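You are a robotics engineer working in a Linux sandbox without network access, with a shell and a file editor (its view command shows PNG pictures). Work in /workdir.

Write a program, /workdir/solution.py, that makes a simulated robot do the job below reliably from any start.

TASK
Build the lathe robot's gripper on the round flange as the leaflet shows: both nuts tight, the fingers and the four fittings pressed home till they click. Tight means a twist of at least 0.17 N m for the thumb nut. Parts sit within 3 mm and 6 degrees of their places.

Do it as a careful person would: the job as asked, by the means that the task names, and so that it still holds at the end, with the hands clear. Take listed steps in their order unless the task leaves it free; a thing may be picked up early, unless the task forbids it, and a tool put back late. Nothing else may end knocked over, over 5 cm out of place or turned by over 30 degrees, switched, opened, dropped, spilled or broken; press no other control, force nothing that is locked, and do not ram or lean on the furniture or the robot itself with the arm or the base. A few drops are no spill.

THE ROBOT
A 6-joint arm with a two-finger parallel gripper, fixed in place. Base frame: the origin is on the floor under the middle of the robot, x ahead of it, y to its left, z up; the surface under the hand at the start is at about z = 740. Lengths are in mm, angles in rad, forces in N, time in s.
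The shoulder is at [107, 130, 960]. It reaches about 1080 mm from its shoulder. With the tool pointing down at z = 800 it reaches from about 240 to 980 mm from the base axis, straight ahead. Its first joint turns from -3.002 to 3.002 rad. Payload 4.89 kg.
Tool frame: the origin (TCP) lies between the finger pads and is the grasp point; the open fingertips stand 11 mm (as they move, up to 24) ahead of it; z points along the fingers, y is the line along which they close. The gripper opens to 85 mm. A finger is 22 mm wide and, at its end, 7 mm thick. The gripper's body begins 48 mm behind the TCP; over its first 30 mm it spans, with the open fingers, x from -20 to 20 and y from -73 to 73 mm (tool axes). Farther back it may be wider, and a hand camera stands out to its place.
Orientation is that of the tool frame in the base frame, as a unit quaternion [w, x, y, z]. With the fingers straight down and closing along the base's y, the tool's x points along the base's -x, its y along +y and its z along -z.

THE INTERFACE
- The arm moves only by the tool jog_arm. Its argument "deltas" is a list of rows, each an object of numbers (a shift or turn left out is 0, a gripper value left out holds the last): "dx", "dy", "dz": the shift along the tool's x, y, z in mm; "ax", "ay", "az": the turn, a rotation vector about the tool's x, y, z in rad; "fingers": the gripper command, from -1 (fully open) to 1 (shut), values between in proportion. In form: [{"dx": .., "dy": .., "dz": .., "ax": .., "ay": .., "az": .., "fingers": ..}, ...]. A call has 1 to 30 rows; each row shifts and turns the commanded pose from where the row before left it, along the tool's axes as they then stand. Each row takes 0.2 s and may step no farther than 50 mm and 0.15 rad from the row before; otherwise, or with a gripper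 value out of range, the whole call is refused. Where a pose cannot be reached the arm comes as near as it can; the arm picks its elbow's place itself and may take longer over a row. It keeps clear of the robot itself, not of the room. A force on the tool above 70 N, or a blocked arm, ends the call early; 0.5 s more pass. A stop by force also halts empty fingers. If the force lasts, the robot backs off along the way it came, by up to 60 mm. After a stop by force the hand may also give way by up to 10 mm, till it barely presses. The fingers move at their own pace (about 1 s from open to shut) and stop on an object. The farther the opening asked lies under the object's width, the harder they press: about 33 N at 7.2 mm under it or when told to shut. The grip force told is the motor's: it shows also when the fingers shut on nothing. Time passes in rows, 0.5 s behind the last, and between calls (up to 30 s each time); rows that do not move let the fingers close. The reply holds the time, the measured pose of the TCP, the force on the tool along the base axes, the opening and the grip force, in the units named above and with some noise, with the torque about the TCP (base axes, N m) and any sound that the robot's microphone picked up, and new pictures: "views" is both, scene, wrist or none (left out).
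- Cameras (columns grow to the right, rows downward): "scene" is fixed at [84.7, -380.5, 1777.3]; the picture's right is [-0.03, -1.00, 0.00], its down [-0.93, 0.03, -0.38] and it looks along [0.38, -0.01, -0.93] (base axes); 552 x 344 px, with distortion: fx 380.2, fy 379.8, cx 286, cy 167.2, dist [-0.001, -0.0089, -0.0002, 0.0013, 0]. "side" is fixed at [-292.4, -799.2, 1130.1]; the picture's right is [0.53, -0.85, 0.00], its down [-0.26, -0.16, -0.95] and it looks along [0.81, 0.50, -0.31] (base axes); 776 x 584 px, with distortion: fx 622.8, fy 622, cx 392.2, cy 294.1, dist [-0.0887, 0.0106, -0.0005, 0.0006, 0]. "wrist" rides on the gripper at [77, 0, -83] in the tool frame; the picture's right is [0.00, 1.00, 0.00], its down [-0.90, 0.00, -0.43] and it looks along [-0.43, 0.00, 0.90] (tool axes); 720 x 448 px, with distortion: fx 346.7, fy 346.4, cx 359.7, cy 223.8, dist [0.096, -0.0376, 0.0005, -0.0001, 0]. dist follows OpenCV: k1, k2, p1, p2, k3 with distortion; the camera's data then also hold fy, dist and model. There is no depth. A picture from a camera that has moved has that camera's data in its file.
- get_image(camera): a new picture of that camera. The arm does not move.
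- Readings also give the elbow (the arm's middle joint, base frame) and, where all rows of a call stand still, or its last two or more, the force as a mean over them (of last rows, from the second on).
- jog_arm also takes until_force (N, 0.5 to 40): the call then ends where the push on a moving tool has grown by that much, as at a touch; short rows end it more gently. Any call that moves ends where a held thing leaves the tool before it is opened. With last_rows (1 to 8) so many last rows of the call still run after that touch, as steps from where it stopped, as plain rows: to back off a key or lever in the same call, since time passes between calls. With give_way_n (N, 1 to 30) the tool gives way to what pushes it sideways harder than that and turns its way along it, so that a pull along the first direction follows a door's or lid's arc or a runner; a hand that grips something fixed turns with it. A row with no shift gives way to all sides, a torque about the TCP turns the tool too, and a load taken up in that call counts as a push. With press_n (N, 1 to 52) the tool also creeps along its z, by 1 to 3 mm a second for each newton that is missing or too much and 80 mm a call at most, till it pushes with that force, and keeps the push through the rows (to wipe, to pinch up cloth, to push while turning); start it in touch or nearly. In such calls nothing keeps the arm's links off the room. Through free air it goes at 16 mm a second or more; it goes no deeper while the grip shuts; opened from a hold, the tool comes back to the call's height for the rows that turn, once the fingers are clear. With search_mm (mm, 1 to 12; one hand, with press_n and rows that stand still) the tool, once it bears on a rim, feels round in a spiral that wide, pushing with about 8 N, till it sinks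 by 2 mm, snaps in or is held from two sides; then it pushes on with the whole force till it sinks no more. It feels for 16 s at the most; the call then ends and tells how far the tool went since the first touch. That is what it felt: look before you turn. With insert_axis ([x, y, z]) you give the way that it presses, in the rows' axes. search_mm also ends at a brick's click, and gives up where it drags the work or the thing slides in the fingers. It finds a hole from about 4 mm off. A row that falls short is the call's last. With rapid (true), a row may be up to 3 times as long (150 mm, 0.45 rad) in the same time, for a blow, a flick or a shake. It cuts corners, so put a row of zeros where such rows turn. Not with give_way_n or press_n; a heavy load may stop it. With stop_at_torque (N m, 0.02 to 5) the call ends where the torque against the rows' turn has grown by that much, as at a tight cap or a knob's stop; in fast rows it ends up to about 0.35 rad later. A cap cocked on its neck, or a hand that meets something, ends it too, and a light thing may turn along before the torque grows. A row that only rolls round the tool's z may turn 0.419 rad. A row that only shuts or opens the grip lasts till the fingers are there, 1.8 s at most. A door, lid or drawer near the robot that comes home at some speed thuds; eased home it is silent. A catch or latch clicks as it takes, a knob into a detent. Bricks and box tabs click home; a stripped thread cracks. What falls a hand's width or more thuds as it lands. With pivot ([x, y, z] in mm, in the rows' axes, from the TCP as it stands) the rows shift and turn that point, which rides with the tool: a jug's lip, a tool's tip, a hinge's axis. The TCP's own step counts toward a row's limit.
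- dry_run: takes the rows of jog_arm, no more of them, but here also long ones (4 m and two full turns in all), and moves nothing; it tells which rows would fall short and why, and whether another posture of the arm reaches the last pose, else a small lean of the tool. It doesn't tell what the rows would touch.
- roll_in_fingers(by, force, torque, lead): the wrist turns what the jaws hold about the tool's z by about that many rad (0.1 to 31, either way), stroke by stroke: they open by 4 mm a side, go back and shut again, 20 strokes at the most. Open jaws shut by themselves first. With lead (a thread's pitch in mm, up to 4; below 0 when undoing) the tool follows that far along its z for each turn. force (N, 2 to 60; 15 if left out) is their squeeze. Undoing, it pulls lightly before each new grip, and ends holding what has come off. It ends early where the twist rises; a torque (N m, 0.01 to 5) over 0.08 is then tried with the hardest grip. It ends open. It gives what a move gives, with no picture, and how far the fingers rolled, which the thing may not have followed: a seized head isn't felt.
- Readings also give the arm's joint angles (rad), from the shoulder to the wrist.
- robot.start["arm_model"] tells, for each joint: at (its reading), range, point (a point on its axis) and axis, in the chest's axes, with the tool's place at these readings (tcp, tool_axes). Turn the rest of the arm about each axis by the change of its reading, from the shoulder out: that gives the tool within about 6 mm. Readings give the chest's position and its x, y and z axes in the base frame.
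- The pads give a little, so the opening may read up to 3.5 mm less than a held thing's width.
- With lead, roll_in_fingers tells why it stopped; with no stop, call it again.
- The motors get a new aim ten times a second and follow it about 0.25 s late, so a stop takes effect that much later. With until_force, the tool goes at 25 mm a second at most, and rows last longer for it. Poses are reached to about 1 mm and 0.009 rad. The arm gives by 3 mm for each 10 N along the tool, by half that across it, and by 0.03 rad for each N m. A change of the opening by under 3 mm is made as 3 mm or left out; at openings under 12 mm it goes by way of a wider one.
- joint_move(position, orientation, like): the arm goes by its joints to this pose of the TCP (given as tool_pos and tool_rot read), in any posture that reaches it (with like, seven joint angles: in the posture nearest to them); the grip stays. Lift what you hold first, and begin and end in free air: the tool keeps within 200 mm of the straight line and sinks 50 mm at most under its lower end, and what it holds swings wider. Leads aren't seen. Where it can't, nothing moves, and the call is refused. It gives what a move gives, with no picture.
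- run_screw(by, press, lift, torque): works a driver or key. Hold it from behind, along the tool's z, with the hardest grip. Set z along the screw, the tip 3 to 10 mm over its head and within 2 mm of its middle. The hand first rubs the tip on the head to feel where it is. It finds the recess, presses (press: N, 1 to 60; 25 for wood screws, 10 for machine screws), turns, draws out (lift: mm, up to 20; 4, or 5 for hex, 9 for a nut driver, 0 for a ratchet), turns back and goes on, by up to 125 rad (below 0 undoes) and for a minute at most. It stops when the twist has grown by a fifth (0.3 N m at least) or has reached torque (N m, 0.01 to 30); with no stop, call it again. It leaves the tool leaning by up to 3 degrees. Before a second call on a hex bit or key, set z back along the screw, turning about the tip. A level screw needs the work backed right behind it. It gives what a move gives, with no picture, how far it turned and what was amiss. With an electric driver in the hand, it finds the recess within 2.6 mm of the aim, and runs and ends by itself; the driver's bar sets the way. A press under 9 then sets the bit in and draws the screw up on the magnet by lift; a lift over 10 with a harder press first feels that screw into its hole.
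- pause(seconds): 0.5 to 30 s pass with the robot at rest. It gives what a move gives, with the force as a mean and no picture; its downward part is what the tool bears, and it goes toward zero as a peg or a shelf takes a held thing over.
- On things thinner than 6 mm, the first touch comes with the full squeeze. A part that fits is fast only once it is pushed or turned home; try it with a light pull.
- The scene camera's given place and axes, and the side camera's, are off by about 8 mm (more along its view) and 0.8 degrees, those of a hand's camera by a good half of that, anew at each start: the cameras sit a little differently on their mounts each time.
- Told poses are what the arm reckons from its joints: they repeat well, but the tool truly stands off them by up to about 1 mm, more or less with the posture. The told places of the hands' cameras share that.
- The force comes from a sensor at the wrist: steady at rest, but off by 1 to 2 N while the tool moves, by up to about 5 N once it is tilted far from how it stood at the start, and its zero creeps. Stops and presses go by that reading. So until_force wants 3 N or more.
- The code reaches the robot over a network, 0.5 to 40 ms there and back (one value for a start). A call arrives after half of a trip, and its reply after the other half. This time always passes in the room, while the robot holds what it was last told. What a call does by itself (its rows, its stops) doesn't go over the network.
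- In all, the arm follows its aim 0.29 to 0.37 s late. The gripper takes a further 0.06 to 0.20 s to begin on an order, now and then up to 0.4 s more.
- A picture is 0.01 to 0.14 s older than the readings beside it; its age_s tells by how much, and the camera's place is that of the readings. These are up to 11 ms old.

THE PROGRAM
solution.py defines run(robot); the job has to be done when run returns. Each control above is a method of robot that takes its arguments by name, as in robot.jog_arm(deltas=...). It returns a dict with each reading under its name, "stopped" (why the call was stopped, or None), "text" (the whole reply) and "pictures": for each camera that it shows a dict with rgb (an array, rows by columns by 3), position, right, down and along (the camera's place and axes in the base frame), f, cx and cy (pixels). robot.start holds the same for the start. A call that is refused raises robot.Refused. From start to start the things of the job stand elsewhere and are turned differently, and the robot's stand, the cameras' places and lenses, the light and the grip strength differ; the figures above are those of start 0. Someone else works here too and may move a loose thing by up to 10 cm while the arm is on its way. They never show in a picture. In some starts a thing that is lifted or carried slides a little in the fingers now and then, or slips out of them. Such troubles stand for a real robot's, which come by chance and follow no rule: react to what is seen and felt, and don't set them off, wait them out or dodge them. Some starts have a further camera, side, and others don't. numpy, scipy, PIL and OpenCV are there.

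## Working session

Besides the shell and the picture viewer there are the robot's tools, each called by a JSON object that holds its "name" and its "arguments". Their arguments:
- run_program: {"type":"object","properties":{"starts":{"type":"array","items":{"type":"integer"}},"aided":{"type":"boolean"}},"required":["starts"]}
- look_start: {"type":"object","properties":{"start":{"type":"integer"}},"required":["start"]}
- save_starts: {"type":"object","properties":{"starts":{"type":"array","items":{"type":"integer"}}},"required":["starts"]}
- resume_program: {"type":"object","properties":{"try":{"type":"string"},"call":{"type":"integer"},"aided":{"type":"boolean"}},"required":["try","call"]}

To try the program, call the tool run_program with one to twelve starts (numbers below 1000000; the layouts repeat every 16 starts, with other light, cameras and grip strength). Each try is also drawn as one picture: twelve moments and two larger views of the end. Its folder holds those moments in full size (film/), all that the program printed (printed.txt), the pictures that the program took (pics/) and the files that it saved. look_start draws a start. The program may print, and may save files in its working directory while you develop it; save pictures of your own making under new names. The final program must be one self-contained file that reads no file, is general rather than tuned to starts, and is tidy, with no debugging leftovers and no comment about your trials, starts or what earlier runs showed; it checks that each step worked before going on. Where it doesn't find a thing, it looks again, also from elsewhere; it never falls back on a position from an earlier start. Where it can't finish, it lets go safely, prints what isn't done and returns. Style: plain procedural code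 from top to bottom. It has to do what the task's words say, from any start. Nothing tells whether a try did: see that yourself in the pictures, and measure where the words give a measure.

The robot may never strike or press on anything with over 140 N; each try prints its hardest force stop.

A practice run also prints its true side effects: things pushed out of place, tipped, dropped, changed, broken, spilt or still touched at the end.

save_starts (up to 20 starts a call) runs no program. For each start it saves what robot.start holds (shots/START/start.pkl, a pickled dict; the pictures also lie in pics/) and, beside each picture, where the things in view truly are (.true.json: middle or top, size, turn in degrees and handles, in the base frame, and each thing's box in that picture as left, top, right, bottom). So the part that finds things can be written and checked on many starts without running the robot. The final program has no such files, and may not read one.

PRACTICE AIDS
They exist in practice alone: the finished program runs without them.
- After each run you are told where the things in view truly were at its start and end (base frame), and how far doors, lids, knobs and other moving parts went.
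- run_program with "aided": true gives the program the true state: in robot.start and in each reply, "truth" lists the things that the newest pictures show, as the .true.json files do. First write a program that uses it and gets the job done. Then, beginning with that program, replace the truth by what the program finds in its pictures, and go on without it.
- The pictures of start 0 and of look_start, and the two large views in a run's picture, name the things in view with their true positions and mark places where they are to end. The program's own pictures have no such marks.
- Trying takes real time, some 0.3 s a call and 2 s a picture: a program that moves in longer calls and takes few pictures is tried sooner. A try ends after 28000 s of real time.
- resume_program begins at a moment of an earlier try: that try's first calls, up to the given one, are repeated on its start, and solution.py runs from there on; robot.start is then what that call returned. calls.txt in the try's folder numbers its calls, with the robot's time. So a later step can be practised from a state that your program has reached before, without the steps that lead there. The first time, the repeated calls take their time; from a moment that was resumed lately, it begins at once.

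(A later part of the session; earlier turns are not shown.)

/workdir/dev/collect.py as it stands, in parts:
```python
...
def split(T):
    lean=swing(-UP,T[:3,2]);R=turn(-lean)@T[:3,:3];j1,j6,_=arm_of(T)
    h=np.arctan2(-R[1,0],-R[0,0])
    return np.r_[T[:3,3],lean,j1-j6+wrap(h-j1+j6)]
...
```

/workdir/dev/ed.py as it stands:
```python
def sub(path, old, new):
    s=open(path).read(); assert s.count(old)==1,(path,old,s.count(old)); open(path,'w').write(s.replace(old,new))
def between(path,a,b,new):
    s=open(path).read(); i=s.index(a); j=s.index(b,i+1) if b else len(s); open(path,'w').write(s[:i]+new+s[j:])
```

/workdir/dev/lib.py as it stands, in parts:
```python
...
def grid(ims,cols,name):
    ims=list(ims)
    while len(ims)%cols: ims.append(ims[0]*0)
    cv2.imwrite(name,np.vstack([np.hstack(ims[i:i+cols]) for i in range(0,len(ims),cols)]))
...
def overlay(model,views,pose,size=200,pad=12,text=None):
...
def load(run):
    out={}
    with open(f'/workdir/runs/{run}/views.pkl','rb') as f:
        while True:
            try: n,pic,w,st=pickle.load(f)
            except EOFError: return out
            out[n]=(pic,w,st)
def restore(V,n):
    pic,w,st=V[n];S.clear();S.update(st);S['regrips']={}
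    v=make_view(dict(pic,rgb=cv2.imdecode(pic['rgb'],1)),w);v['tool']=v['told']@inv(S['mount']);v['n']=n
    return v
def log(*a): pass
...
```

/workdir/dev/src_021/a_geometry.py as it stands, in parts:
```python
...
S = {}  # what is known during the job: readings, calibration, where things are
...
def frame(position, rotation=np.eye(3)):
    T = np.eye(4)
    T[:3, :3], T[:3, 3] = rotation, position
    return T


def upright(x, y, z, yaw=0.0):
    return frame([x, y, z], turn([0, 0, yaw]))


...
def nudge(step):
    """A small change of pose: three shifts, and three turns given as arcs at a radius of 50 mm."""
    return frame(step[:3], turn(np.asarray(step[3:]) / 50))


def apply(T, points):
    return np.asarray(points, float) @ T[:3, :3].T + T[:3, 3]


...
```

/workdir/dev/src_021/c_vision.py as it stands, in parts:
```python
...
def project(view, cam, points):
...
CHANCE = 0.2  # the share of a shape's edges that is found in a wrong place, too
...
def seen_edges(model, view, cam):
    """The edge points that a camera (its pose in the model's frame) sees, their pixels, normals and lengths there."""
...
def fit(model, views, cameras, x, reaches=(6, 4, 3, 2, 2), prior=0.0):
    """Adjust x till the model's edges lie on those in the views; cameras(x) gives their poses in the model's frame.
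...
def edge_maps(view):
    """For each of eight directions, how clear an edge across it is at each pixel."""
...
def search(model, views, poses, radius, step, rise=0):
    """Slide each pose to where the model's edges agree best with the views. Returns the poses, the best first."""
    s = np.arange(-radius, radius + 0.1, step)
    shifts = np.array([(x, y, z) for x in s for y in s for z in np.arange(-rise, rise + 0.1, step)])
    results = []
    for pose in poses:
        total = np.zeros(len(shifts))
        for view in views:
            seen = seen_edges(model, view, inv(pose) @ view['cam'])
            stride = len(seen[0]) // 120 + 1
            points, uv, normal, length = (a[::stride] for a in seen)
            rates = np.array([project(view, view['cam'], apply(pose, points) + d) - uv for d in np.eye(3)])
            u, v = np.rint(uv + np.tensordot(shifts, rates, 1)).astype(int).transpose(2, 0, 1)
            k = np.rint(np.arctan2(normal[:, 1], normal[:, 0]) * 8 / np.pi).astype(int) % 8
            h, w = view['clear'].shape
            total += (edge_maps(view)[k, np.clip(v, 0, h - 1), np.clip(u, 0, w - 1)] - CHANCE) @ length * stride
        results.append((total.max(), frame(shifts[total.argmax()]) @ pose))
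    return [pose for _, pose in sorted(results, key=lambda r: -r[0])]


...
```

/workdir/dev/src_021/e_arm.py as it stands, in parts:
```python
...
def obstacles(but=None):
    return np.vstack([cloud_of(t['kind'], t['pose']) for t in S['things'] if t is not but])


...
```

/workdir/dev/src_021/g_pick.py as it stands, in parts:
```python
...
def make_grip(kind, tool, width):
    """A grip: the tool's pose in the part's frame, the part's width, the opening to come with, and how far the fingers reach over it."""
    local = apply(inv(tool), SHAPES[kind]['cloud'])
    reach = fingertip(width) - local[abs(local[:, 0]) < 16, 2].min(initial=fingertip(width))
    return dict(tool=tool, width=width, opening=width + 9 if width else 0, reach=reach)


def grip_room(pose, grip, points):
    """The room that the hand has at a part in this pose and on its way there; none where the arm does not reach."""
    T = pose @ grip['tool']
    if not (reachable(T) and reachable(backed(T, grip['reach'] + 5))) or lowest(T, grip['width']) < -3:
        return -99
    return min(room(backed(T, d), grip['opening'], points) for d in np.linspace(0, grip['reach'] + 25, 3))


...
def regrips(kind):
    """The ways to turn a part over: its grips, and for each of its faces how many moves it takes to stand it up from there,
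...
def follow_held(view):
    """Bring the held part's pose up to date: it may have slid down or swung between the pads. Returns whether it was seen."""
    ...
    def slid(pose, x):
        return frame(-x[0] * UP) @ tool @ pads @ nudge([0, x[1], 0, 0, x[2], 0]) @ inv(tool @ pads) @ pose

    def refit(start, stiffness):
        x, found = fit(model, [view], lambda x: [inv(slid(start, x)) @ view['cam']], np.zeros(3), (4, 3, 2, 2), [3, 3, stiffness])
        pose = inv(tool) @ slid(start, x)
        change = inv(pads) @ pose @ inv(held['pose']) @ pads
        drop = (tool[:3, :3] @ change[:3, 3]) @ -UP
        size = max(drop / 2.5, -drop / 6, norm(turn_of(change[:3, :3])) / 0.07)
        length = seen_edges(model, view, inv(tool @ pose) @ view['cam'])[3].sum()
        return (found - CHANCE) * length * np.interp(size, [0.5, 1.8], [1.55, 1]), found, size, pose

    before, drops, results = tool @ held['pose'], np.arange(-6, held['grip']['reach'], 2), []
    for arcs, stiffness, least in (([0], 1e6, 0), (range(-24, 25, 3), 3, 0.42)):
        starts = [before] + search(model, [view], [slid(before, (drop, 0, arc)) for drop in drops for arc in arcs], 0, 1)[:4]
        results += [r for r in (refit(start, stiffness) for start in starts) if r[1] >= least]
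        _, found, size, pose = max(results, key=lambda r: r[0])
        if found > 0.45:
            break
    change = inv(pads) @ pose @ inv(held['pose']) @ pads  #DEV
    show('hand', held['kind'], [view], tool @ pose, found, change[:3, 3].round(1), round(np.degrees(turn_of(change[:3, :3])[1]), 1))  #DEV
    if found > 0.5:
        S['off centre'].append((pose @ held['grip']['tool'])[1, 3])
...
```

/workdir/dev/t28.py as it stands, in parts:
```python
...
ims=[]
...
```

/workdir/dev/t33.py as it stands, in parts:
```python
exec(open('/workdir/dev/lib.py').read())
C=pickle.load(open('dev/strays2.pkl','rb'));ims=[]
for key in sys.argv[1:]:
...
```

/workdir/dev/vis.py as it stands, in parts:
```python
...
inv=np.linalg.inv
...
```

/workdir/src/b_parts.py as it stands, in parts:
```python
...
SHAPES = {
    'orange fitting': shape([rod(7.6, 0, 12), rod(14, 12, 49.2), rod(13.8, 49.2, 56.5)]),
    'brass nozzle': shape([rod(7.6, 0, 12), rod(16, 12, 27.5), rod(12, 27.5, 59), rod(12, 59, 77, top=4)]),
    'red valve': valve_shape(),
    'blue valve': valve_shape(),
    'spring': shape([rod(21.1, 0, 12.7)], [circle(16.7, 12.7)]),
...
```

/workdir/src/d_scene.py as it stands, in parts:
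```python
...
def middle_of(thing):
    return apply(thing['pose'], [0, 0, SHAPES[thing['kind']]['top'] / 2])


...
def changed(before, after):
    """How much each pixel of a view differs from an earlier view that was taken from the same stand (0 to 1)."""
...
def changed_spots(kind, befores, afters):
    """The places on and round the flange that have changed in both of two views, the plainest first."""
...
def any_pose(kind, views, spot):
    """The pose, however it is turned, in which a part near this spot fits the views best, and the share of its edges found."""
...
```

View /workdir/dev/o.png

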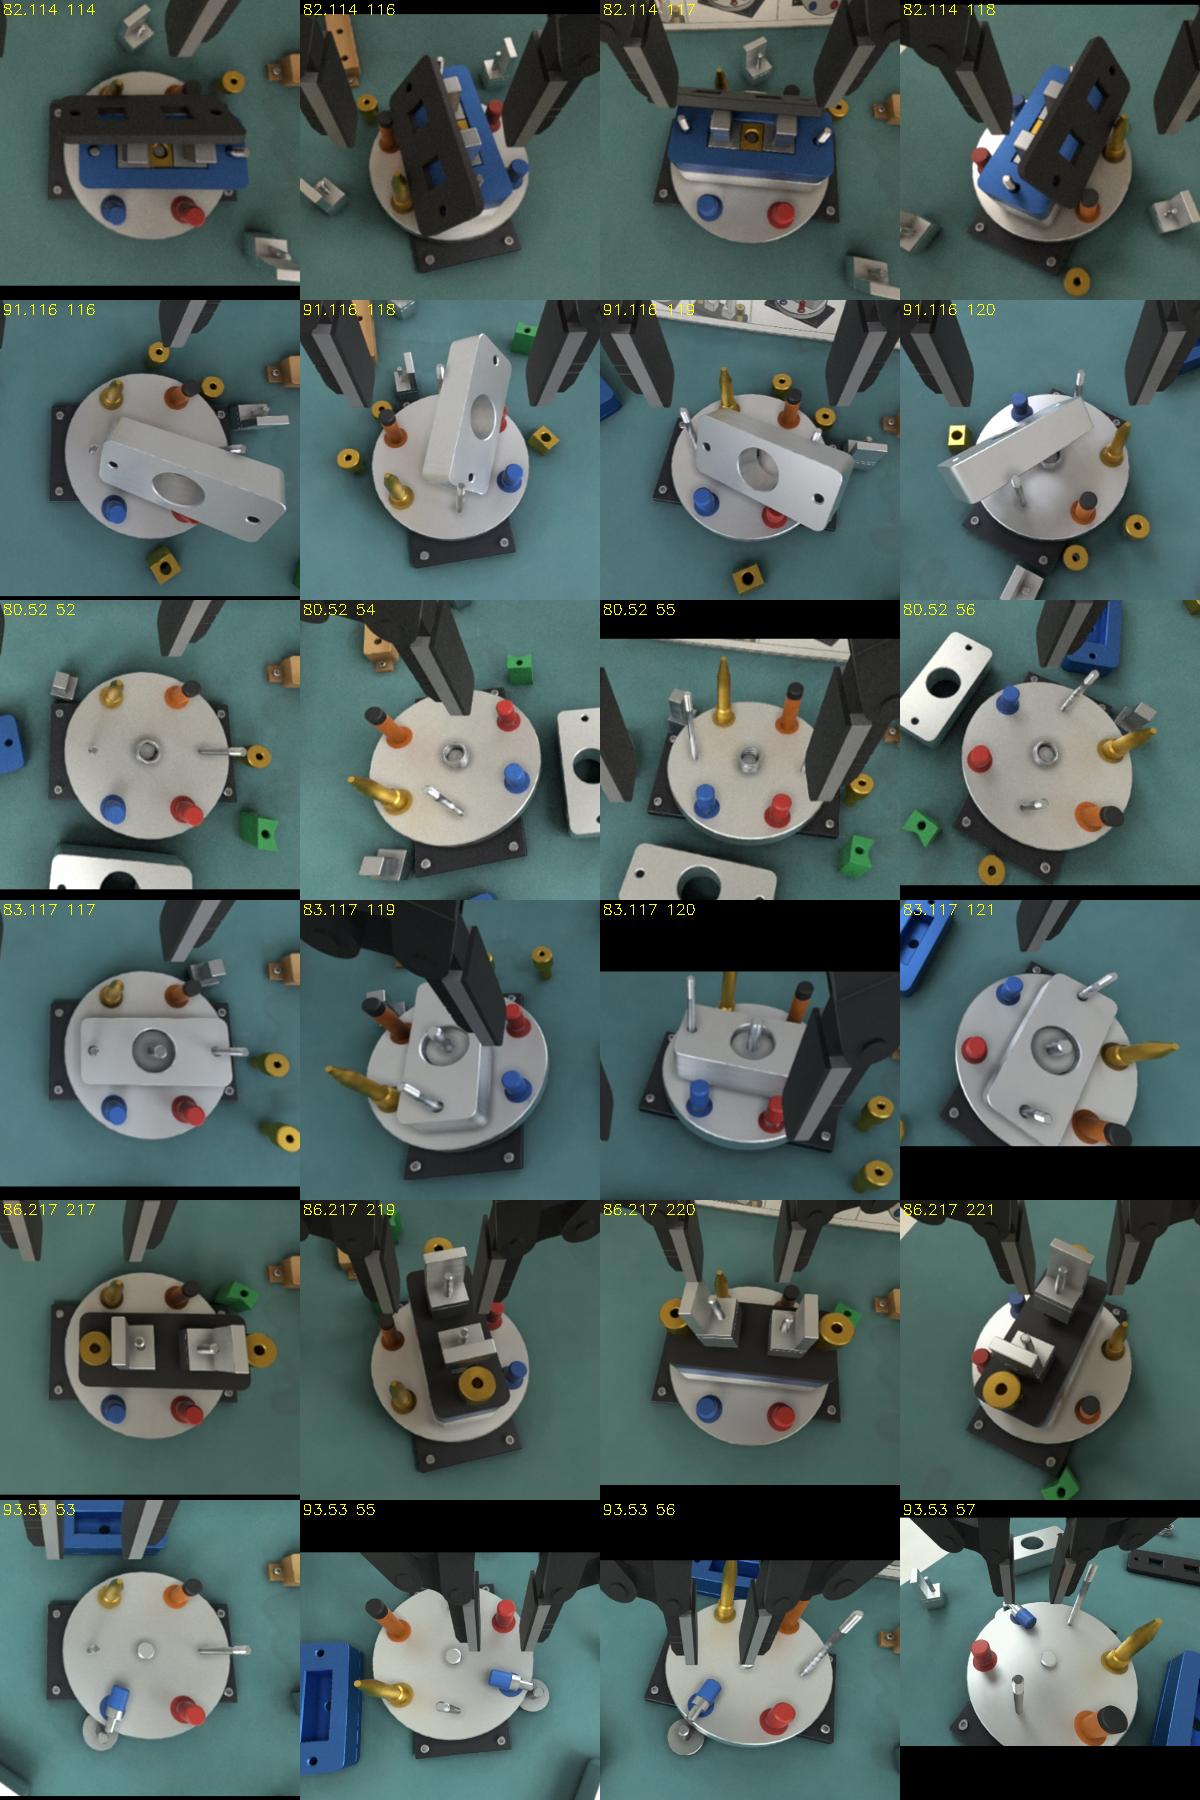

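```bash
cd /workdir; export OMP_NUM_THREADS=1 OPENBLAS_NUM_THREADS=1; cat > dev/t34.py <<'E'
exec(open('/workdir/dev/lib.py').read())
C=pickle.load(open('dev/strays2.pkl','rb'));ims=[]
T={'82.114':(587,-425,840),'91.116':(532,-345,819),'86.217':(614,-435,872),'93.53':None}
for key in sys.argv[1:]:
    kind,ns,V=C[key];vs=[restore(V,n) for n in ns]
    sp=changed_spots(kind,vs[:2],vs[2:4])
    true=np.array(T[key],float) if T[key] else apply(S['flange'],[-32,-52,8])
    print(key,kind,[(s-true).round() for s in sp])
    t=time.time();p,f=any_pose(kind,vs[2:],true);print('  with true spot',(middle_of(dict(kind=kind,pose=p))-true).round(1),p[2,2].round(2),round(f,2),round(time.time()-t))
    ims+=overlay(SHAPES[kind],vs[2:],p,size=240)
    for b,a in zip(vs[:2],vs[2:4]): ims.append(cv2.resize(cv2.cvtColor(np.uint8(255*changed(b,a))[::-1,::-1][60:400,190:530],cv2.COLOR_GRAY2BGR),(240,240)))
grid(ims,7,'dev/o%s.png'%sys.argv[1][:2])
E
python dev/t34.py 82.114 86.217 & python dev/t34.py 91.116 93.53; wait; python -c "
import cv2,numpy as np
cv2.imwrite('dev/o.png',np.vstack([cv2.imread('dev/o82.png'),cv2.imread('dev/o91.png')]))"
```

```text
91.116 housing [array([ 26.,  -1., -43.]), array([ 58., 137.,  86.])]
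  with true spot [-0.7  1.   0. ] 0.56 0.62 97
93.53 blue valve [array([  6., -17., -11.]), array([ -3.,  21., -14.])]
  with true spot [-0.6 -0.7 -1.7] 0.04 0.5 4
82.114 cover [array([ -4.,  -2., -94.]), array([ 57., 106., -19.])]
  with true spot [ 0.5  0.5 -0.8] 0.63 0.58 98
86.217 finger [array([ -1., -20., -33.]), array([ 6., 24., 21.])]
  with true spot [ 0.3 -0.6 -0.5] 0.97 0.71 34
```

View /workdir/dev/o.png

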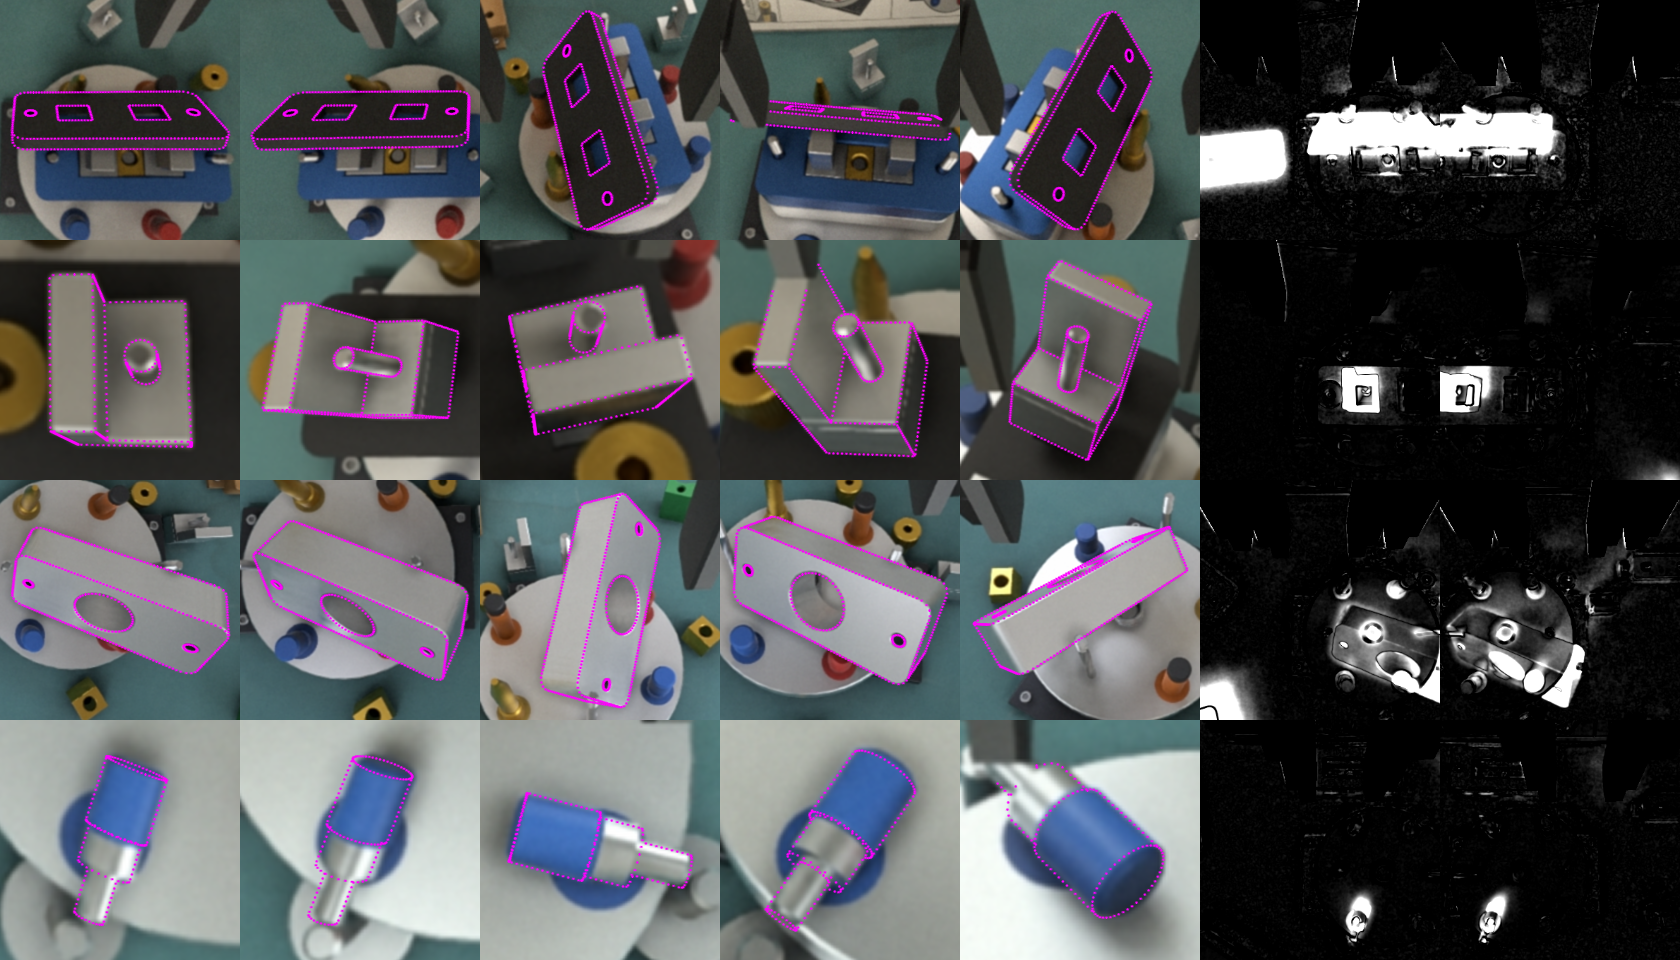

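```bash
cd /workdir; export OMP_NUM_THREADS=1 OPENBLAS_NUM_THREADS=1; cat > /tmp/e2.py <<'E'
exec(open('dev/ed.py').read())
between('src/c_vision.py',"    shifts = np.array([(x, y, z)","    return [pose for _, pose in sorted(results",'''    shifts = np.float32([(x, y, z, 1) for x in s for y in s for z in np.arange(-rise, rise + 0.1, step)])
    results = []
    for pose in poses:
        total = np.zeros(len(shifts))
        for view in views:
            seen = seen_edges(model, view, inv(pose) @ view['cam'])
            stride = len(seen[0]) // 120 + 1
            points, uv, normal, length = (a[::stride] for a in seen)
            rates = [project(view, view['cam'], apply(pose, points) + d) - uv for d in np.eye(3)]
            u, v = np.int32(shifts @ np.float32(rates + [uv + 0.5]).transpose(2, 0, 1))
            k = np.int32(np.rint(np.arctan2(normal[:, 1], normal[:, 0]) * 8 / np.pi)) % 8
            h, w = view['clear'].shape
            clearness = edge_maps(view).take((k * h + v.clip(0, h - 1)) * w + u.clip(0, w - 1))
            total += (clearness @ np.float32(length) - CHANCE * length.sum()) * stride
        results.append((total.max(), frame(shifts[total.argmax(), :3]) @ pose))
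''')
E
cat dev/ed.py; python /tmp/e2.py; sed -n '/^def search/,/^def spot_fl/p' src/c_vision.py
cat > dev/t35.py <<'E'
exec(open('/workdir/dev/lib.py').read())
C=pickle.load(open('dev/strays2.pkl','rb'));ims=[]
for key in sys.argv[1:]:
    kind,ns,V=C[key];vs=[restore(V,n) for n in ns]
    sp=changed_spots(kind,vs[:2],vs[2:4]);t=time.time()
    p,f=any_pose(kind,vs[2:],sp[0]);print(key,kind,round(f,2),round(time.time()-t))
    th=dict(kind=kind,pose=p,mark=f,stray=True);S['things'].append(th)
    pickle.dump(dict(S),open('dev/stray_%s.pkl'%key,'wb'))
    ims+=overlay(SHAPES[kind],vs[2:],p,size=300,pad=50)
    pts=obstacles(th);w=regrips(kind)
    r=[]
    for T,wd in zip(w['tools'],w['widths']):
        if (p@T)[2,2]<-0.3:
            g=make_grip(kind,T,wd)
            r.append((round(grip_room(p,g,pts),1),round(grip_room(p,dict(g,opening=wd+4),pts),1),round(wd),round((p@T)[2,2],2)))
    print(len(r),np.array(sorted(r)[-8:]).tolist())
grid(ims,5,'dev/o.png')
E
python dev/t35.py 80.161 88.74
```

```text
def sub(path, old, new):
    s=open(path).read(); assert s.count(old)==1,(path,old,s.count(old)); open(path,'w').write(s.replace(old,new))
def between(path,a,b,new):
    s=open(path).read(); i=s.index(a); j=s.index(b,i+1) if b else len(s); open(path,'w').write(s[:i]+new+s[j:])
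def search(model, views, poses, radius, step, rise=0):
    """Slide each pose to where the model's edges agree best with the views. Returns the poses, the best first."""
    s = np.arange(-radius, radius + 0.1, step)
    shifts = np.float32([(x, y, z, 1) for x in s for y in s for z in np.arange(-rise, rise + 0.1, step)])
    results = []
    for pose in poses:
        total = np.zeros(len(shifts))
        for view in views:
            seen = seen_edges(model, view, inv(pose) @ view['cam'])
            stride = len(seen[0]) // 120 + 1
            points, uv, normal, length = (a[::stride] for a in seen)
            rates = [project(view, view['cam'], apply(pose, points) + d) - uv for d in np.eye(3)]
            u, v = np.int32(shifts @ np.float32(rates + [uv + 0.5]).transpose(2, 0, 1))
            k = np.int32(np.rint(np.arctan2(normal[:, 1], normal[:, 0]) * 8 / np.pi)) % 8
            h, w = view['clear'].shape
            clearness = edge_maps(view).take((k * h + v.clip(0, h - 1)) * w + u.clip(0, w - 1))
            total += (clearness @ np.float32(length) - CHANCE * length.sum()) * stride
        results.append((total.max(), frame(shifts[total.argmax(), :3]) @ pose))
    return [pose for _, pose in sorted(results, key=lambda r: -r[0])]


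def spot_flange(view):
Still running in the background as job /tmp/bash_jobs.1000/0a7fc9c68d50 (pid 7870).
```

View /workdir/dev/o.png

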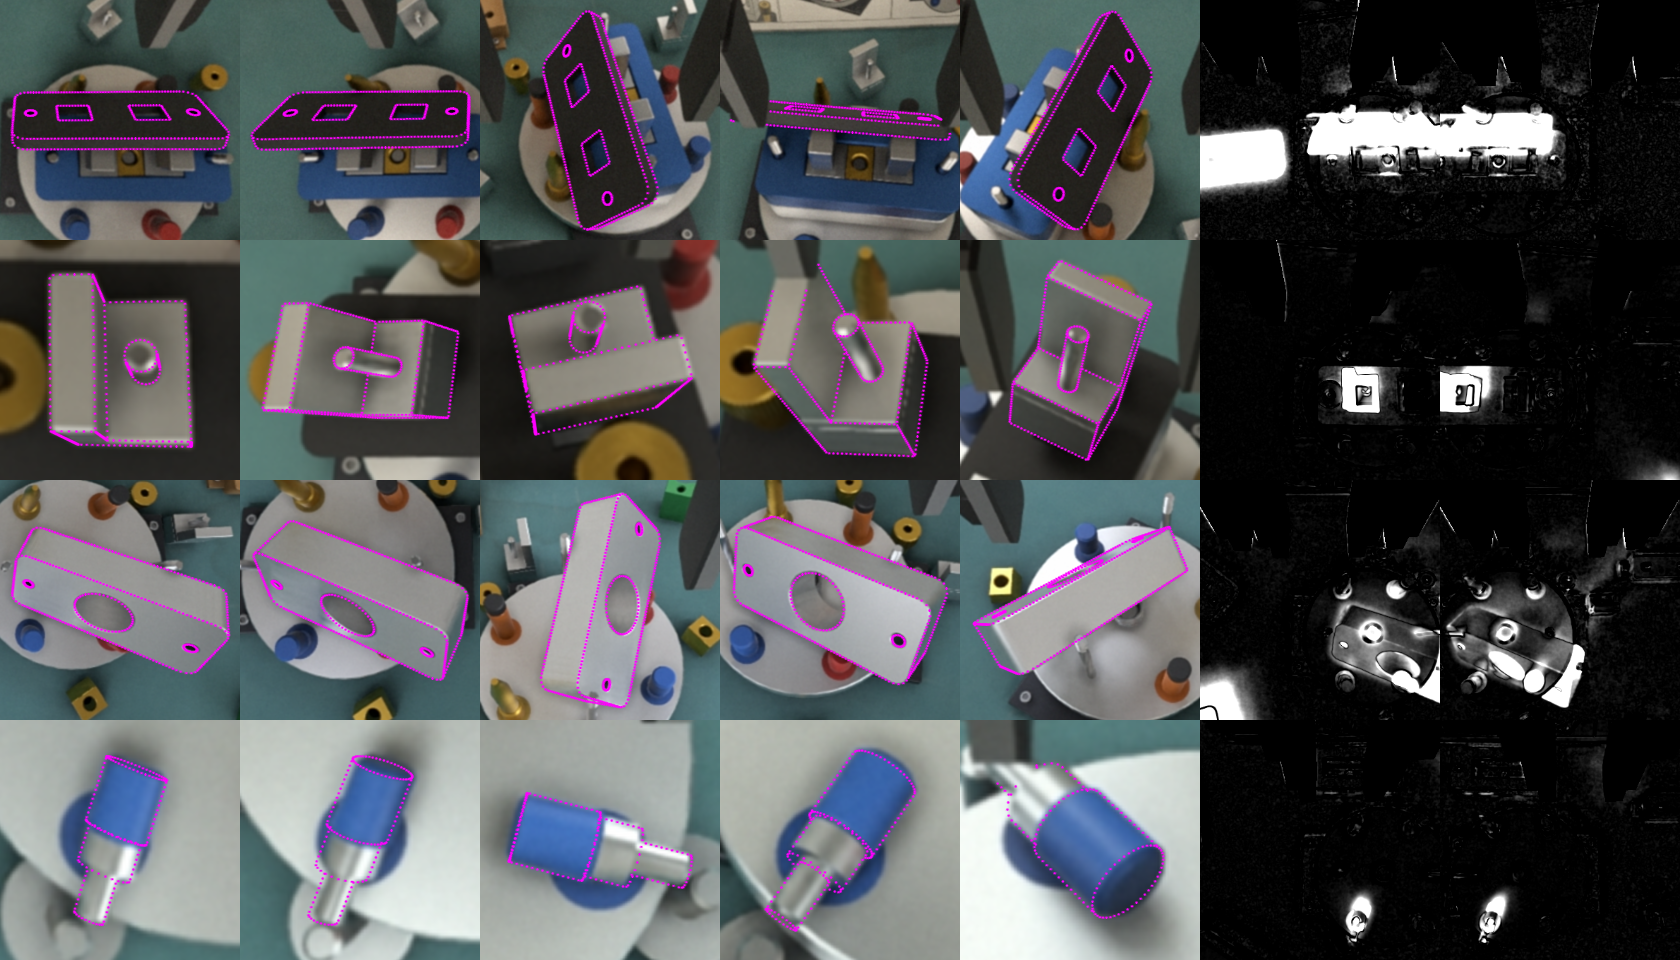

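```bash
sleep 120; cat /tmp/bash_jobs.1000/0a7fc9c68d50/stdout | tail -5; cat /tmp/bash_jobs.1000/0a7fc9c68d50/stderr; ls -la /workdir/dev/stray_*; top -bn1 | head -12 | tail -6
```

```text
def spot_flange(view):
80.161 jaw 0.73 14
9574 [[1.6, 2.3, 16.0, -0.7], [1.6, 2.4, 16.0, -0.63], [1.6, 2.4, 16.0, -0.63], [1.7, 1.4, 16.0, -0.54], [1.7, 1.4, 16.0, -0.54], [1.8, 2.2, 16.0, -0.54], [1.8, 2.2, 16.0, -0.54], [2.0, 1.5, 16.0, -0.44]]
88.74 wedge 0.75 7
7692 [[0.3, 2.0, 16.0, -0.75], [0.3, 2.0, 16.0, -0.75], [0.8, 2.0, 16.0, -0.63], [0.8, 2.0, 16.0, -0.63], [1.2, 1.0, 16.0, -0.75], [1.2, 1.0, 16.0, -0.75], [1.5, 2.7, 16.0, -0.75], [1.5, 2.7, 16.0, -0.75]]
-rw-r--r-- 1 agent agent 39180 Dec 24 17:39 /workdir/dev/stray_80.161.pkl
-rw-r--r-- 1 agent agent 39002 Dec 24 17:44 /workdir/dev/stray_88.74.pkl
  PID USER      PR  NI    VIRT    RES    SHR S  %CPU  %MEM     TIME+ COMMAND
  440 root      20   0   26060  20452   5640 S   4.9   0.5   2:19.28 python3.13
    1 root      10 -10   65992  13720   9960 S   0.0   0.3   3:20.38 process_a+
    2 root      20   0       0      0      0 S   0.0   0.0   0:00.01 kthreadd
    3 root      20   0       0      0      0 S   0.0   0.0   0:00.00 pool_work+
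    4 root       0 -20       0      0      0 I   0.0   0.0   0:00.00 kworker/R+
```

View /workdir/dev/o.png

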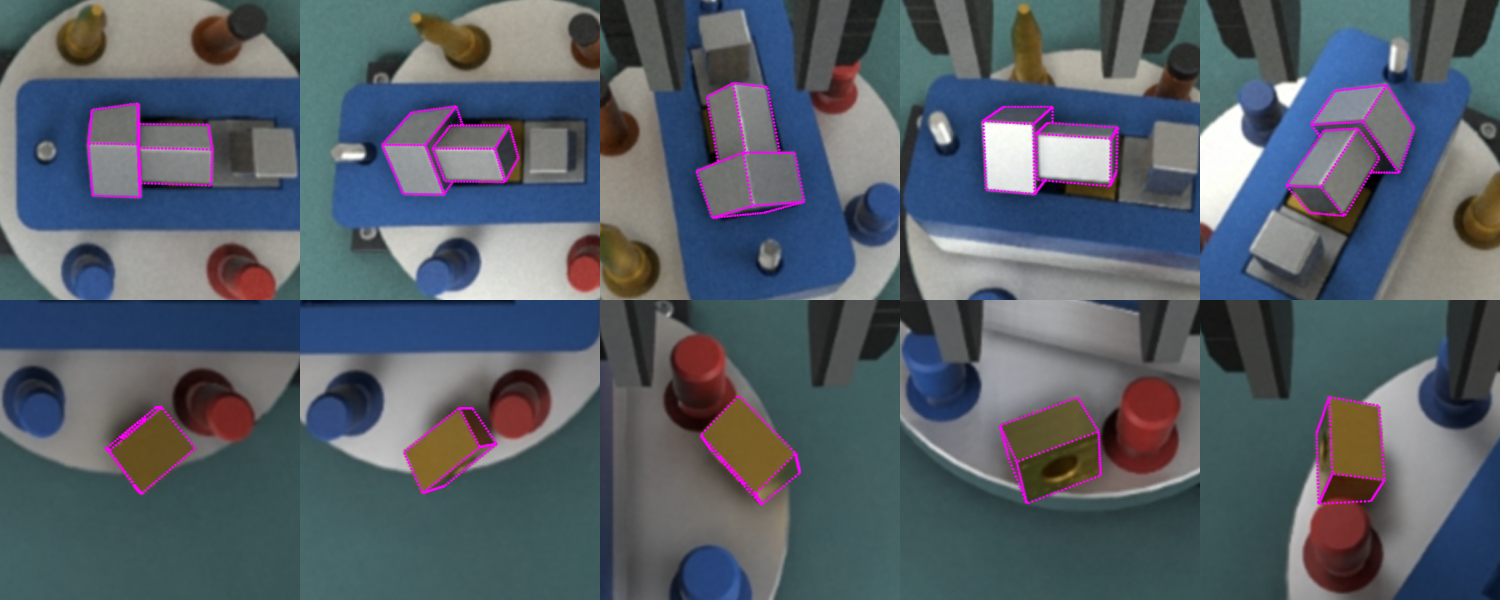

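```bash
cd /workdir; f(){ awk "/STEP $2/{n++} n>=1" runs/021_start$1/log.txt | grep -v "^photo\|^thing" | grep -v "^ *[0-9.]* \[" | cut -c1-130 | tr -s ' ' | head -$3; }; echo 99; f 99 pad 16; echo 106; f 106 spring 24; echo; f 106 pad 24 | grep -A9 -B3 -m1 searched; echo 97;  f 97 pad 30 | grep -A9 -B3 -m1 searched; ls runs/021_start99
```

```text
99
STEP pad
 # first pad 124 [ 215.79 -165.87 -36. ] -126.3 found 0.71 ['pad/1.0/98:0.71']
 # last pad 125 [ 216.11 -165.71 -36. ] -126.1 found 0.71 1.0
 # hand pad 126 [ 214.62 -165. -5.57] -126.3 found 0.56 [ 0. 0.3 -1. ] -0.0
 # hand pad 127 [ 17.04 1.09 137.79] -0.2 found 0.47 [-0. 0.2 -0.9] -0.0
 # drift [0.21 1.04] 0.83
foot 20.09 [-0.35 -0.21]
searched -0.59 [-0.05 0.25]
 # done pad 128 [16.39 0.12 83.03] 0.0 found 0.61 0.0
STEP pad
 # first pad 131 [406.35 -46.66 -36. ] 91.8 found 0.62 ['pad/1.0/-43:0.62 pad/0.0/-134:0.30 pad/0.0/136:0.30']
 # last pad 132 [406.3 -46.55 -36. ] 91.2 found 0.64 1.0
 # hand pad 133 [405.42 -46.51 -4.87] 91.1 found 0.46 [ 0. -0.2 -0.8] -2.1
 # hand pad 134 [-18.55 -0.01 137.26] -180.0 found 0.51 [-0. 0.1 -0.8] -3.1
 # drift [ 0.04 -0.1 ] 0.77
foot 19.01 [0.22 0.11]
106
STEP spring
 # first spring 42 [-294.91 -165.03 -36. ] 134.7 found 0.59 ['piston/0.0/-126:0.07 jaw/0.0/143:0.07 jaw/-0.3/39:0.07', 'spring/
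 # last spring 43 [-294.92 -165.06 -36. ] 134.7 found 0.02 1.0
NOT AS IT WAS spring
GONE spring
GONE spring
 # first spring 46 [-379.38 -200.47 -36. ] 135.3 found 0.59 ['spring/0.0/-148:0.02 spring/1.0/0:-0.03 jaw/1.0/47:-0.04', 'sprin
 # last spring 47 [-379.38 -200.25 -36. ] 135.0 found 0.6 1.0
 # hand spring 48 [-379.53 -200.53 -6.48] 135.0 found 0.54 [ 0. -0.1 0.5] 0.0
 # hand spring 49 [ 0.01 1.15 31.2 ] 135.0 found 0.56 [ 0. -0. 0.4] -0.0
 # drift [-0.02 -0.08] 0.48
foot 4.0 [ 0.36 -0.42]
searched -0.0 [-0.77 0.22]
 # done spring 50 [ 0.25 -0.14 -0.09] 135.0 found 0.57 -0.1
STEP housing
 # first housing 53 [-152.56 -118.48 -36. ] -171.1 found 0.76 ['spring/0.0/139:-0.03 spring/1.0/0:-0.03 jaw/1.0/51:-0.05', 'hou
 # last housing 54 [-152.4 -118.06 -36. ] -171.0 found 0.8 1.0
 # hand housing 55 [-153.23 -118.43 -5.42] -171.1 found 0.29 [ 0. -0.1 0.4] -0.0
PUT BACK
 # hand housing 56 [-153.39 -117.38 -10.8 ] -171.1 found 0.29 [ 0. -0.2 0.4] -0.0
set down at [ 0.11 -1.15 0.1 ] [-0.1 0. -0.1]
 # first housing 57 [-152.75 -117.18 -36. ] -171.1 found 0.79 ['jaw/-0.3/128:0.19 jaw/0.2/129:0.13 piston/-0.4/55:0.11', 'housi
 # last housing 58 [-152.68 -116.92 -36. ] -171.0 found 0.84 1.0
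 # hand housing 59 [-153.36 -118.29 -5.88] -170.8 found 0.32 [0. 0. 0.6] 0.0

 # hand pad 145 [ 17.08 0.12 136.06] 0.0 found 0.63 [-0. 0.1 -0. ] 0.0
 # drift [-0.04 0.18] 0.8
foot 25.11 [0.24 0.5 ]
searched 25.0 [2.62 1.29]
foot 25.21 [-0.41 -0.5 ]
searched 25.41 [ 0.1 -2.75]
RETRY pad
 # hand pad 146 [ 16.86 -0.78 135.17] 0.7 found 0.61 [-0. 0.1 -0.1] 0.0
 # drift [0.98 0.79] 0.81
foot 25.21 [0.64 0.06]
searched 18.92 [-4.77 0.5 ]
foot -1.29 [ 0.16 -0.21]
 # done pad 147 [17.25 -0.23 83.22] 0.0 found 0.62 0.2
97
 # hand pad 134 [ 18.73 1.25 136.81] 0.2 found 0.53 [-0. -0.4 -0.3] -0.0
 # drift [-0.52 0.27] 0.84
foot 27.5 [ 0.63 -0.29]
searched 27.48 [2.68 0.73]
foot 27.4 [-0. 0.1]
searched 27.71 [ 0.58 -1.61]
RETRY pad
 # hand pad 135 [ 17.41 -0.42 135.73] 0.8 found 0.49 [-0. -0. -0.2] -0.0
 # drift [0.08 1.51] 0.84
foot 27.5 [ 0.41 -0.26]
searched 21.43 [-2.14 2.66]
foot 19.9 [-0.39 0.42]
searched -0.59 [0.25 0.1 ]
calls.txt
film
film.png
log.txt
pics
printed.txt
sheet0.jpg
sheet1.jpg
solution.py
views.pkl
```

```bash
cd /workdir; export OMP_NUM_THREADS=1 OPENBLAS_NUM_THREADS=1; grep -h "# hand" runs/021_start*/log.txt runs/017_start*/log.txt | python -c "
import sys,re,collections,numpy as np
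d=collections.defaultdict(list)
for l in sys.stdin:
    m=re.match(r'  # hand (.*?) \d+ \[.*found ([\d.]+)',l);d[m[1]].append(float(m[2]))
for k,v in d.items(): print(k,len(v),np.sort(v)[:5],np.median(v))
"
cat > dev/t36.py <<'E'
exec(open('/workdir/dev/lib.py').read())
import re
V=load('021_start106');ims=[]
for n in (55,56,59):
    v=restore(V,n);h=S['held'];pose=v['tool']@h['pose']
    ims+=overlay(SHAPES['housing'],[v],pose,size=500)
grid(ims,3,'dev/o.png')
for d in sorted(glob.glob('runs/021_start*')):
    V=None;out=[]
    for l in open(d+'/log.txt'):
        m=re.match(r'  # done pad (\d+) ',l)
        if m:
            V=V or load(d[5:]);v=restore(V,int(m[1]))
            k=sum(t['kind']=='pad' and t.get('built',False) for t in S['things'])
            seat=S['flange']@upright(17.6*(1-2*k),0,83,np.pi*k)
            x,f=fit(SHAPES['pad'],[v],lambda x:[inv(frame(x[:3])@seat@upright(0,0,0,x[3]/20))@v['cam']],np.zeros(4),(4,3,2,2),20.0)
            out.append((round(np.degrees(x[3]/20),1),round(f,2)))
    print(d[-3:],np.array(out).tolist(),end='; ')
E
python dev/t36.py
```

```text
orange fitting 53 [0.5  0.51 0.51 0.52 0.52] 0.58
brass nozzle 98 [0.38 0.41 0.42 0.42 0.43] 0.54
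red valve 51 [0.47 0.48 0.5  0.51 0.53] 0.63
blue valve 49 [0.5  0.51 0.51 0.54 0.54] 0.62
spring 57 [0.45 0.45 0.45 0.47 0.47] 0.55
housing 53 [0.13 0.29 0.29 0.32 0.33] 0.56
piston 50 [0.44 0.45 0.47 0.47 0.48] 0.55
jaw guide 51 [0.28 0.44 0.45 0.47 0.47] 0.59
wedge 47 [0.6  0.6  0.62 0.63 0.63] 0.75
jaw 103 [0.45 0.47 0.48 0.49 0.5 ] 0.62
cover 46 [0.43 0.45 0.45 0.47 0.47] 0.565
nut 93 [0.5  0.5  0.53 0.54 0.54] 0.64
finger 101 [0.47 0.47 0.48 0.49 0.49] 0.63
pad 99 [0.37 0.39 0.45 0.46 0.46] 0.55
101 [[0.0, 0.67], [0.7, 0.63]]; 102 [[0.2, 0.71], [-0.2, 0.64]]; 103 [[0.0, 0.62], [-0.3, 0.71]]; 104 []; 105 [[-0.2, 0.61], [-0.0, 0.66]]; 106 [[-1.4, 0.59], [0.0, 0.64]]; 107 [[-1.4, 0.7], [-0.5, 0.65]]; 108 [[0.0, 0.69], [-0.2, 0.66]]; t96 [[0.2, 0.65], [-0.3, 0.68]]; t97 [[-0.2, 0.6], [-0.1, 0.61]]; t98 [[-0.0, 0.6], [-0.8, 0.63]]; t99 [[-0.3, 0.46], [-3.0, 0.65]]; 
```

View /workdir/dev/o.png

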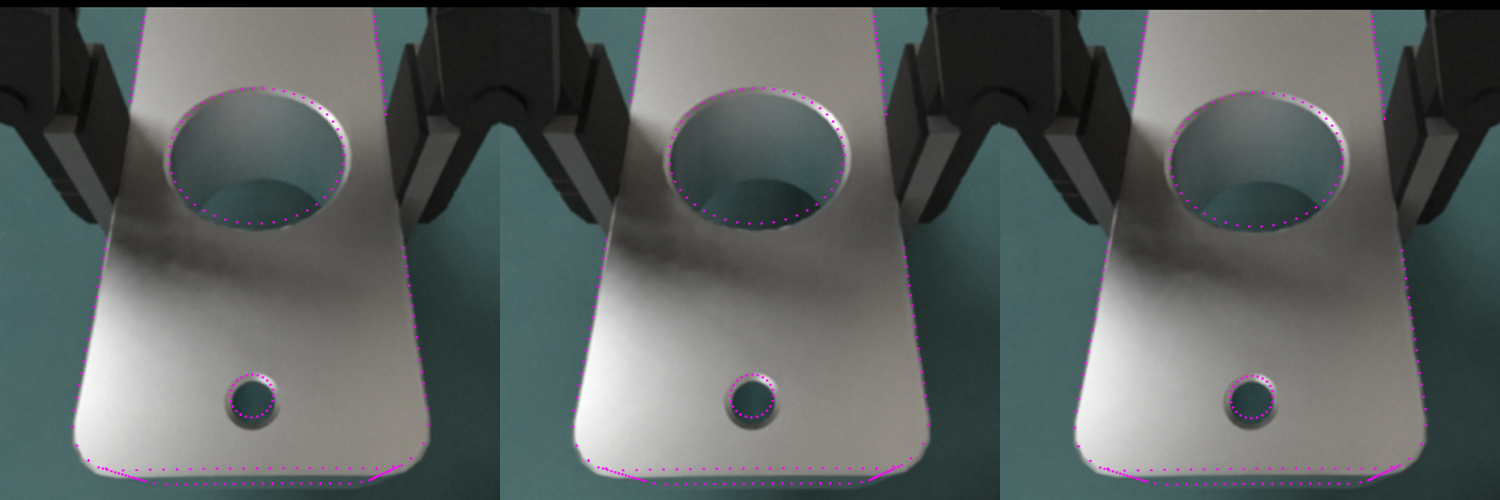

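```bash
cd /workdir; export OMP_NUM_THREADS=1 OPENBLAS_NUM_THREADS=1; cat > /tmp/e3.py <<'E'
exec(open('dev/ed.py').read())
g='src/g_pick.py'
sub(g,"nudge([0, x[1], 0, 0, x[2], 0])","nudge([x[3], x[1], 0, 0, x[2], 0])")
sub(g,"np.zeros(3), (4, 3, 2, 2), [3, 3, stiffness])","np.zeros(4), (4, 3, 2, 2), [3, 3, stiffness, 300])")
sub(g,"(drop, 0, arc))","(drop, 0, arc, 0))")
E
python /tmp/e3.py
cat > dev/t37.py <<'E'
exec(open('/workdir/dev/lib.py').read())
import re,collections
R=collections.defaultdict(list)
def show(tag,kind,views,pose,found,change,pitch): global last; last=(found,*change,pitch)
for d in sys.argv[1:]:
    V=load(d);L=open('runs/'+d+'/log.txt').read()
    for m in re.finditer(r'# hand (.*?) (\d+) \[.*found ([\d.]+) \[(.*?)\] (\S+)',L):
        v=restore(V,int(m[2]));follow_held(v);old=[float(m[3]),*map(float,m[4].split()),float(m[5])]
        R[m[1]].append((*last,*old))
        if old[0]<0.4 or last[0]<0.42 or abs(last[3]-old[3])>1.5: print(d,m[1],m[2],np.array(last),np.array(old))
pickle.dump(dict(R),open('/tmp/R%s.pkl'%sys.argv[1],'wb'))
E
python dev/t37.py 021_start{106,96,97,98,99} & python dev/t37.py 021_start{101,102,103,107,108}; wait; python -c "
import pickle,numpy as np
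np.set_printoptions(suppress=True,precision=2)
a,b=[pickle.load(open('/tmp/R021_start%d.pkl'%s,'rb')) for s in (106,101)]
for k in a:
    r=np.array(a[k]+b[k]);print(k,'found',np.percentile(r[:,0],[0,50]),'was',np.percentile(r[:,5],[0,50]),'x',np.percentile(r[:,1],[10,50,90]),'z',np.percentile(r[:,3],[10,50,90]),'was',np.percentile(r[:,8],[10,50,90]))"
```

```text
021_start107 piston 59 [ 0.49  0.   -0.1   0.9   0.  ] [ 0.5 -0.  -0.  -1.9  0. ]
021_start106 housing 55 [ 0.68  0.9  -0.1   0.8  -0.  ] [ 0.29  0.   -0.1   0.4  -0.  ]
021_start106 housing 56 [ 0.72  0.9  -0.1   0.8  -0.  ] [ 0.29  0.   -0.2   0.4  -0.  ]
021_start106 housing 59 [ 0.7  0.8 -0.   0.7 -0. ] [0.32 0.   0.   0.6  0.  ]
021_start106 housing 60 [ 0.74  0.8  -0.    0.7  -0.  ] [0.33 0.   0.   0.6  0.  ]
021_start106 housing 63 [ 0.71  0.8  -0.1   0.7  -0.  ] [ 0.35  0.   -0.    0.7  -0.  ]
021_start106 housing 64 [ 0.73  0.8  -0.1   0.7  -0.  ] [ 0.36 -0.    0.2   1.2   0.  ]
021_start99 housing 51 [ 0.67 -0.9  -0.   -0.1   0.  ] [ 0.39 -0.    0.   -0.4  -0.  ]
orange fitting found [0.5  0.59] was [0.5  0.59] x [0. 0. 0.] z [-0.53  0.    0.81] was [-0.5   0.05  0.81]
brass nozzle found [0.48 0.6 ] was [0.46 0.6 ] x [-0.  0.  0.] z [-1.63 -0.4   0.51] was [-1.54 -0.5   0.51]
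red valve found [0.57 0.65] was [0.57 0.64] x [ 0.  0. -0.] z [-0.64  0.2   0.58] was [-0.74  0.1   0.48]
blue valve found [0.51 0.63] was [0.5  0.63] x [ 0.  0. -0.] z [-0.68  0.    0.9 ] was [-0.68  0.    0.9 ]
spring found [0.47 0.55] was [0.47 0.56] x [ 0. -0. -0.] z [-1.27 -0.4  -0.03] was [-1.27 -0.4  -0.03]
housing found [0.67 0.74] was [0.29 0.52] x [-0.5   0.15  0.8 ] z [-0.07  0.4   0.7 ] was [-0.4   0.45  0.8 ]
piston found [0.47 0.57] was [0.47 0.57] x [ 0.  0. -0.] z [-3.79 -0.9   0.49] was [-3.79 -1.1   0.38]
jaw guide found [0.63 0.7 ] was [0.44 0.58] x [-0.4  -0.1   0.14] z [-0.3   0.25  0.41] was [-0.5   0.2   0.61]
wedge found [0.6  0.77] was [0.6  0.77] x [-0. -0.  0.] z [-1.3  -0.15  0.31] was [-1.3  -0.25  0.32]
jaw found [0.49 0.63] was [0.49 0.63] x [0. 0. 0.] z [-1.01 -0.1   0.87] was [-1.08 -0.1   0.9 ]
cover found [0.55 0.65] was [0.43 0.56] x [-0.6   0.05  0.31] z [-0.4   0.    0.41] was [-0.42  0.1   0.41]
nut found [0.54 0.66] was [0.55 0.66] x [ 0.  0. -0.] z [-0.8  0.   0.8] was [-0.9  0.   0.8]
finger found [0.48 0.66] was [0.48 0.66] x [-0.02  0.    0.02] z [-0.72 -0.1   0.32] was [-0.8 -0.1  0.4]
pad found [0.46 0.55] was [0.46 0.56] x [-0.1 -0.   0. ] z [-0.8 -0.3  0.5] was [-0.8 -0.3  0.6]
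```

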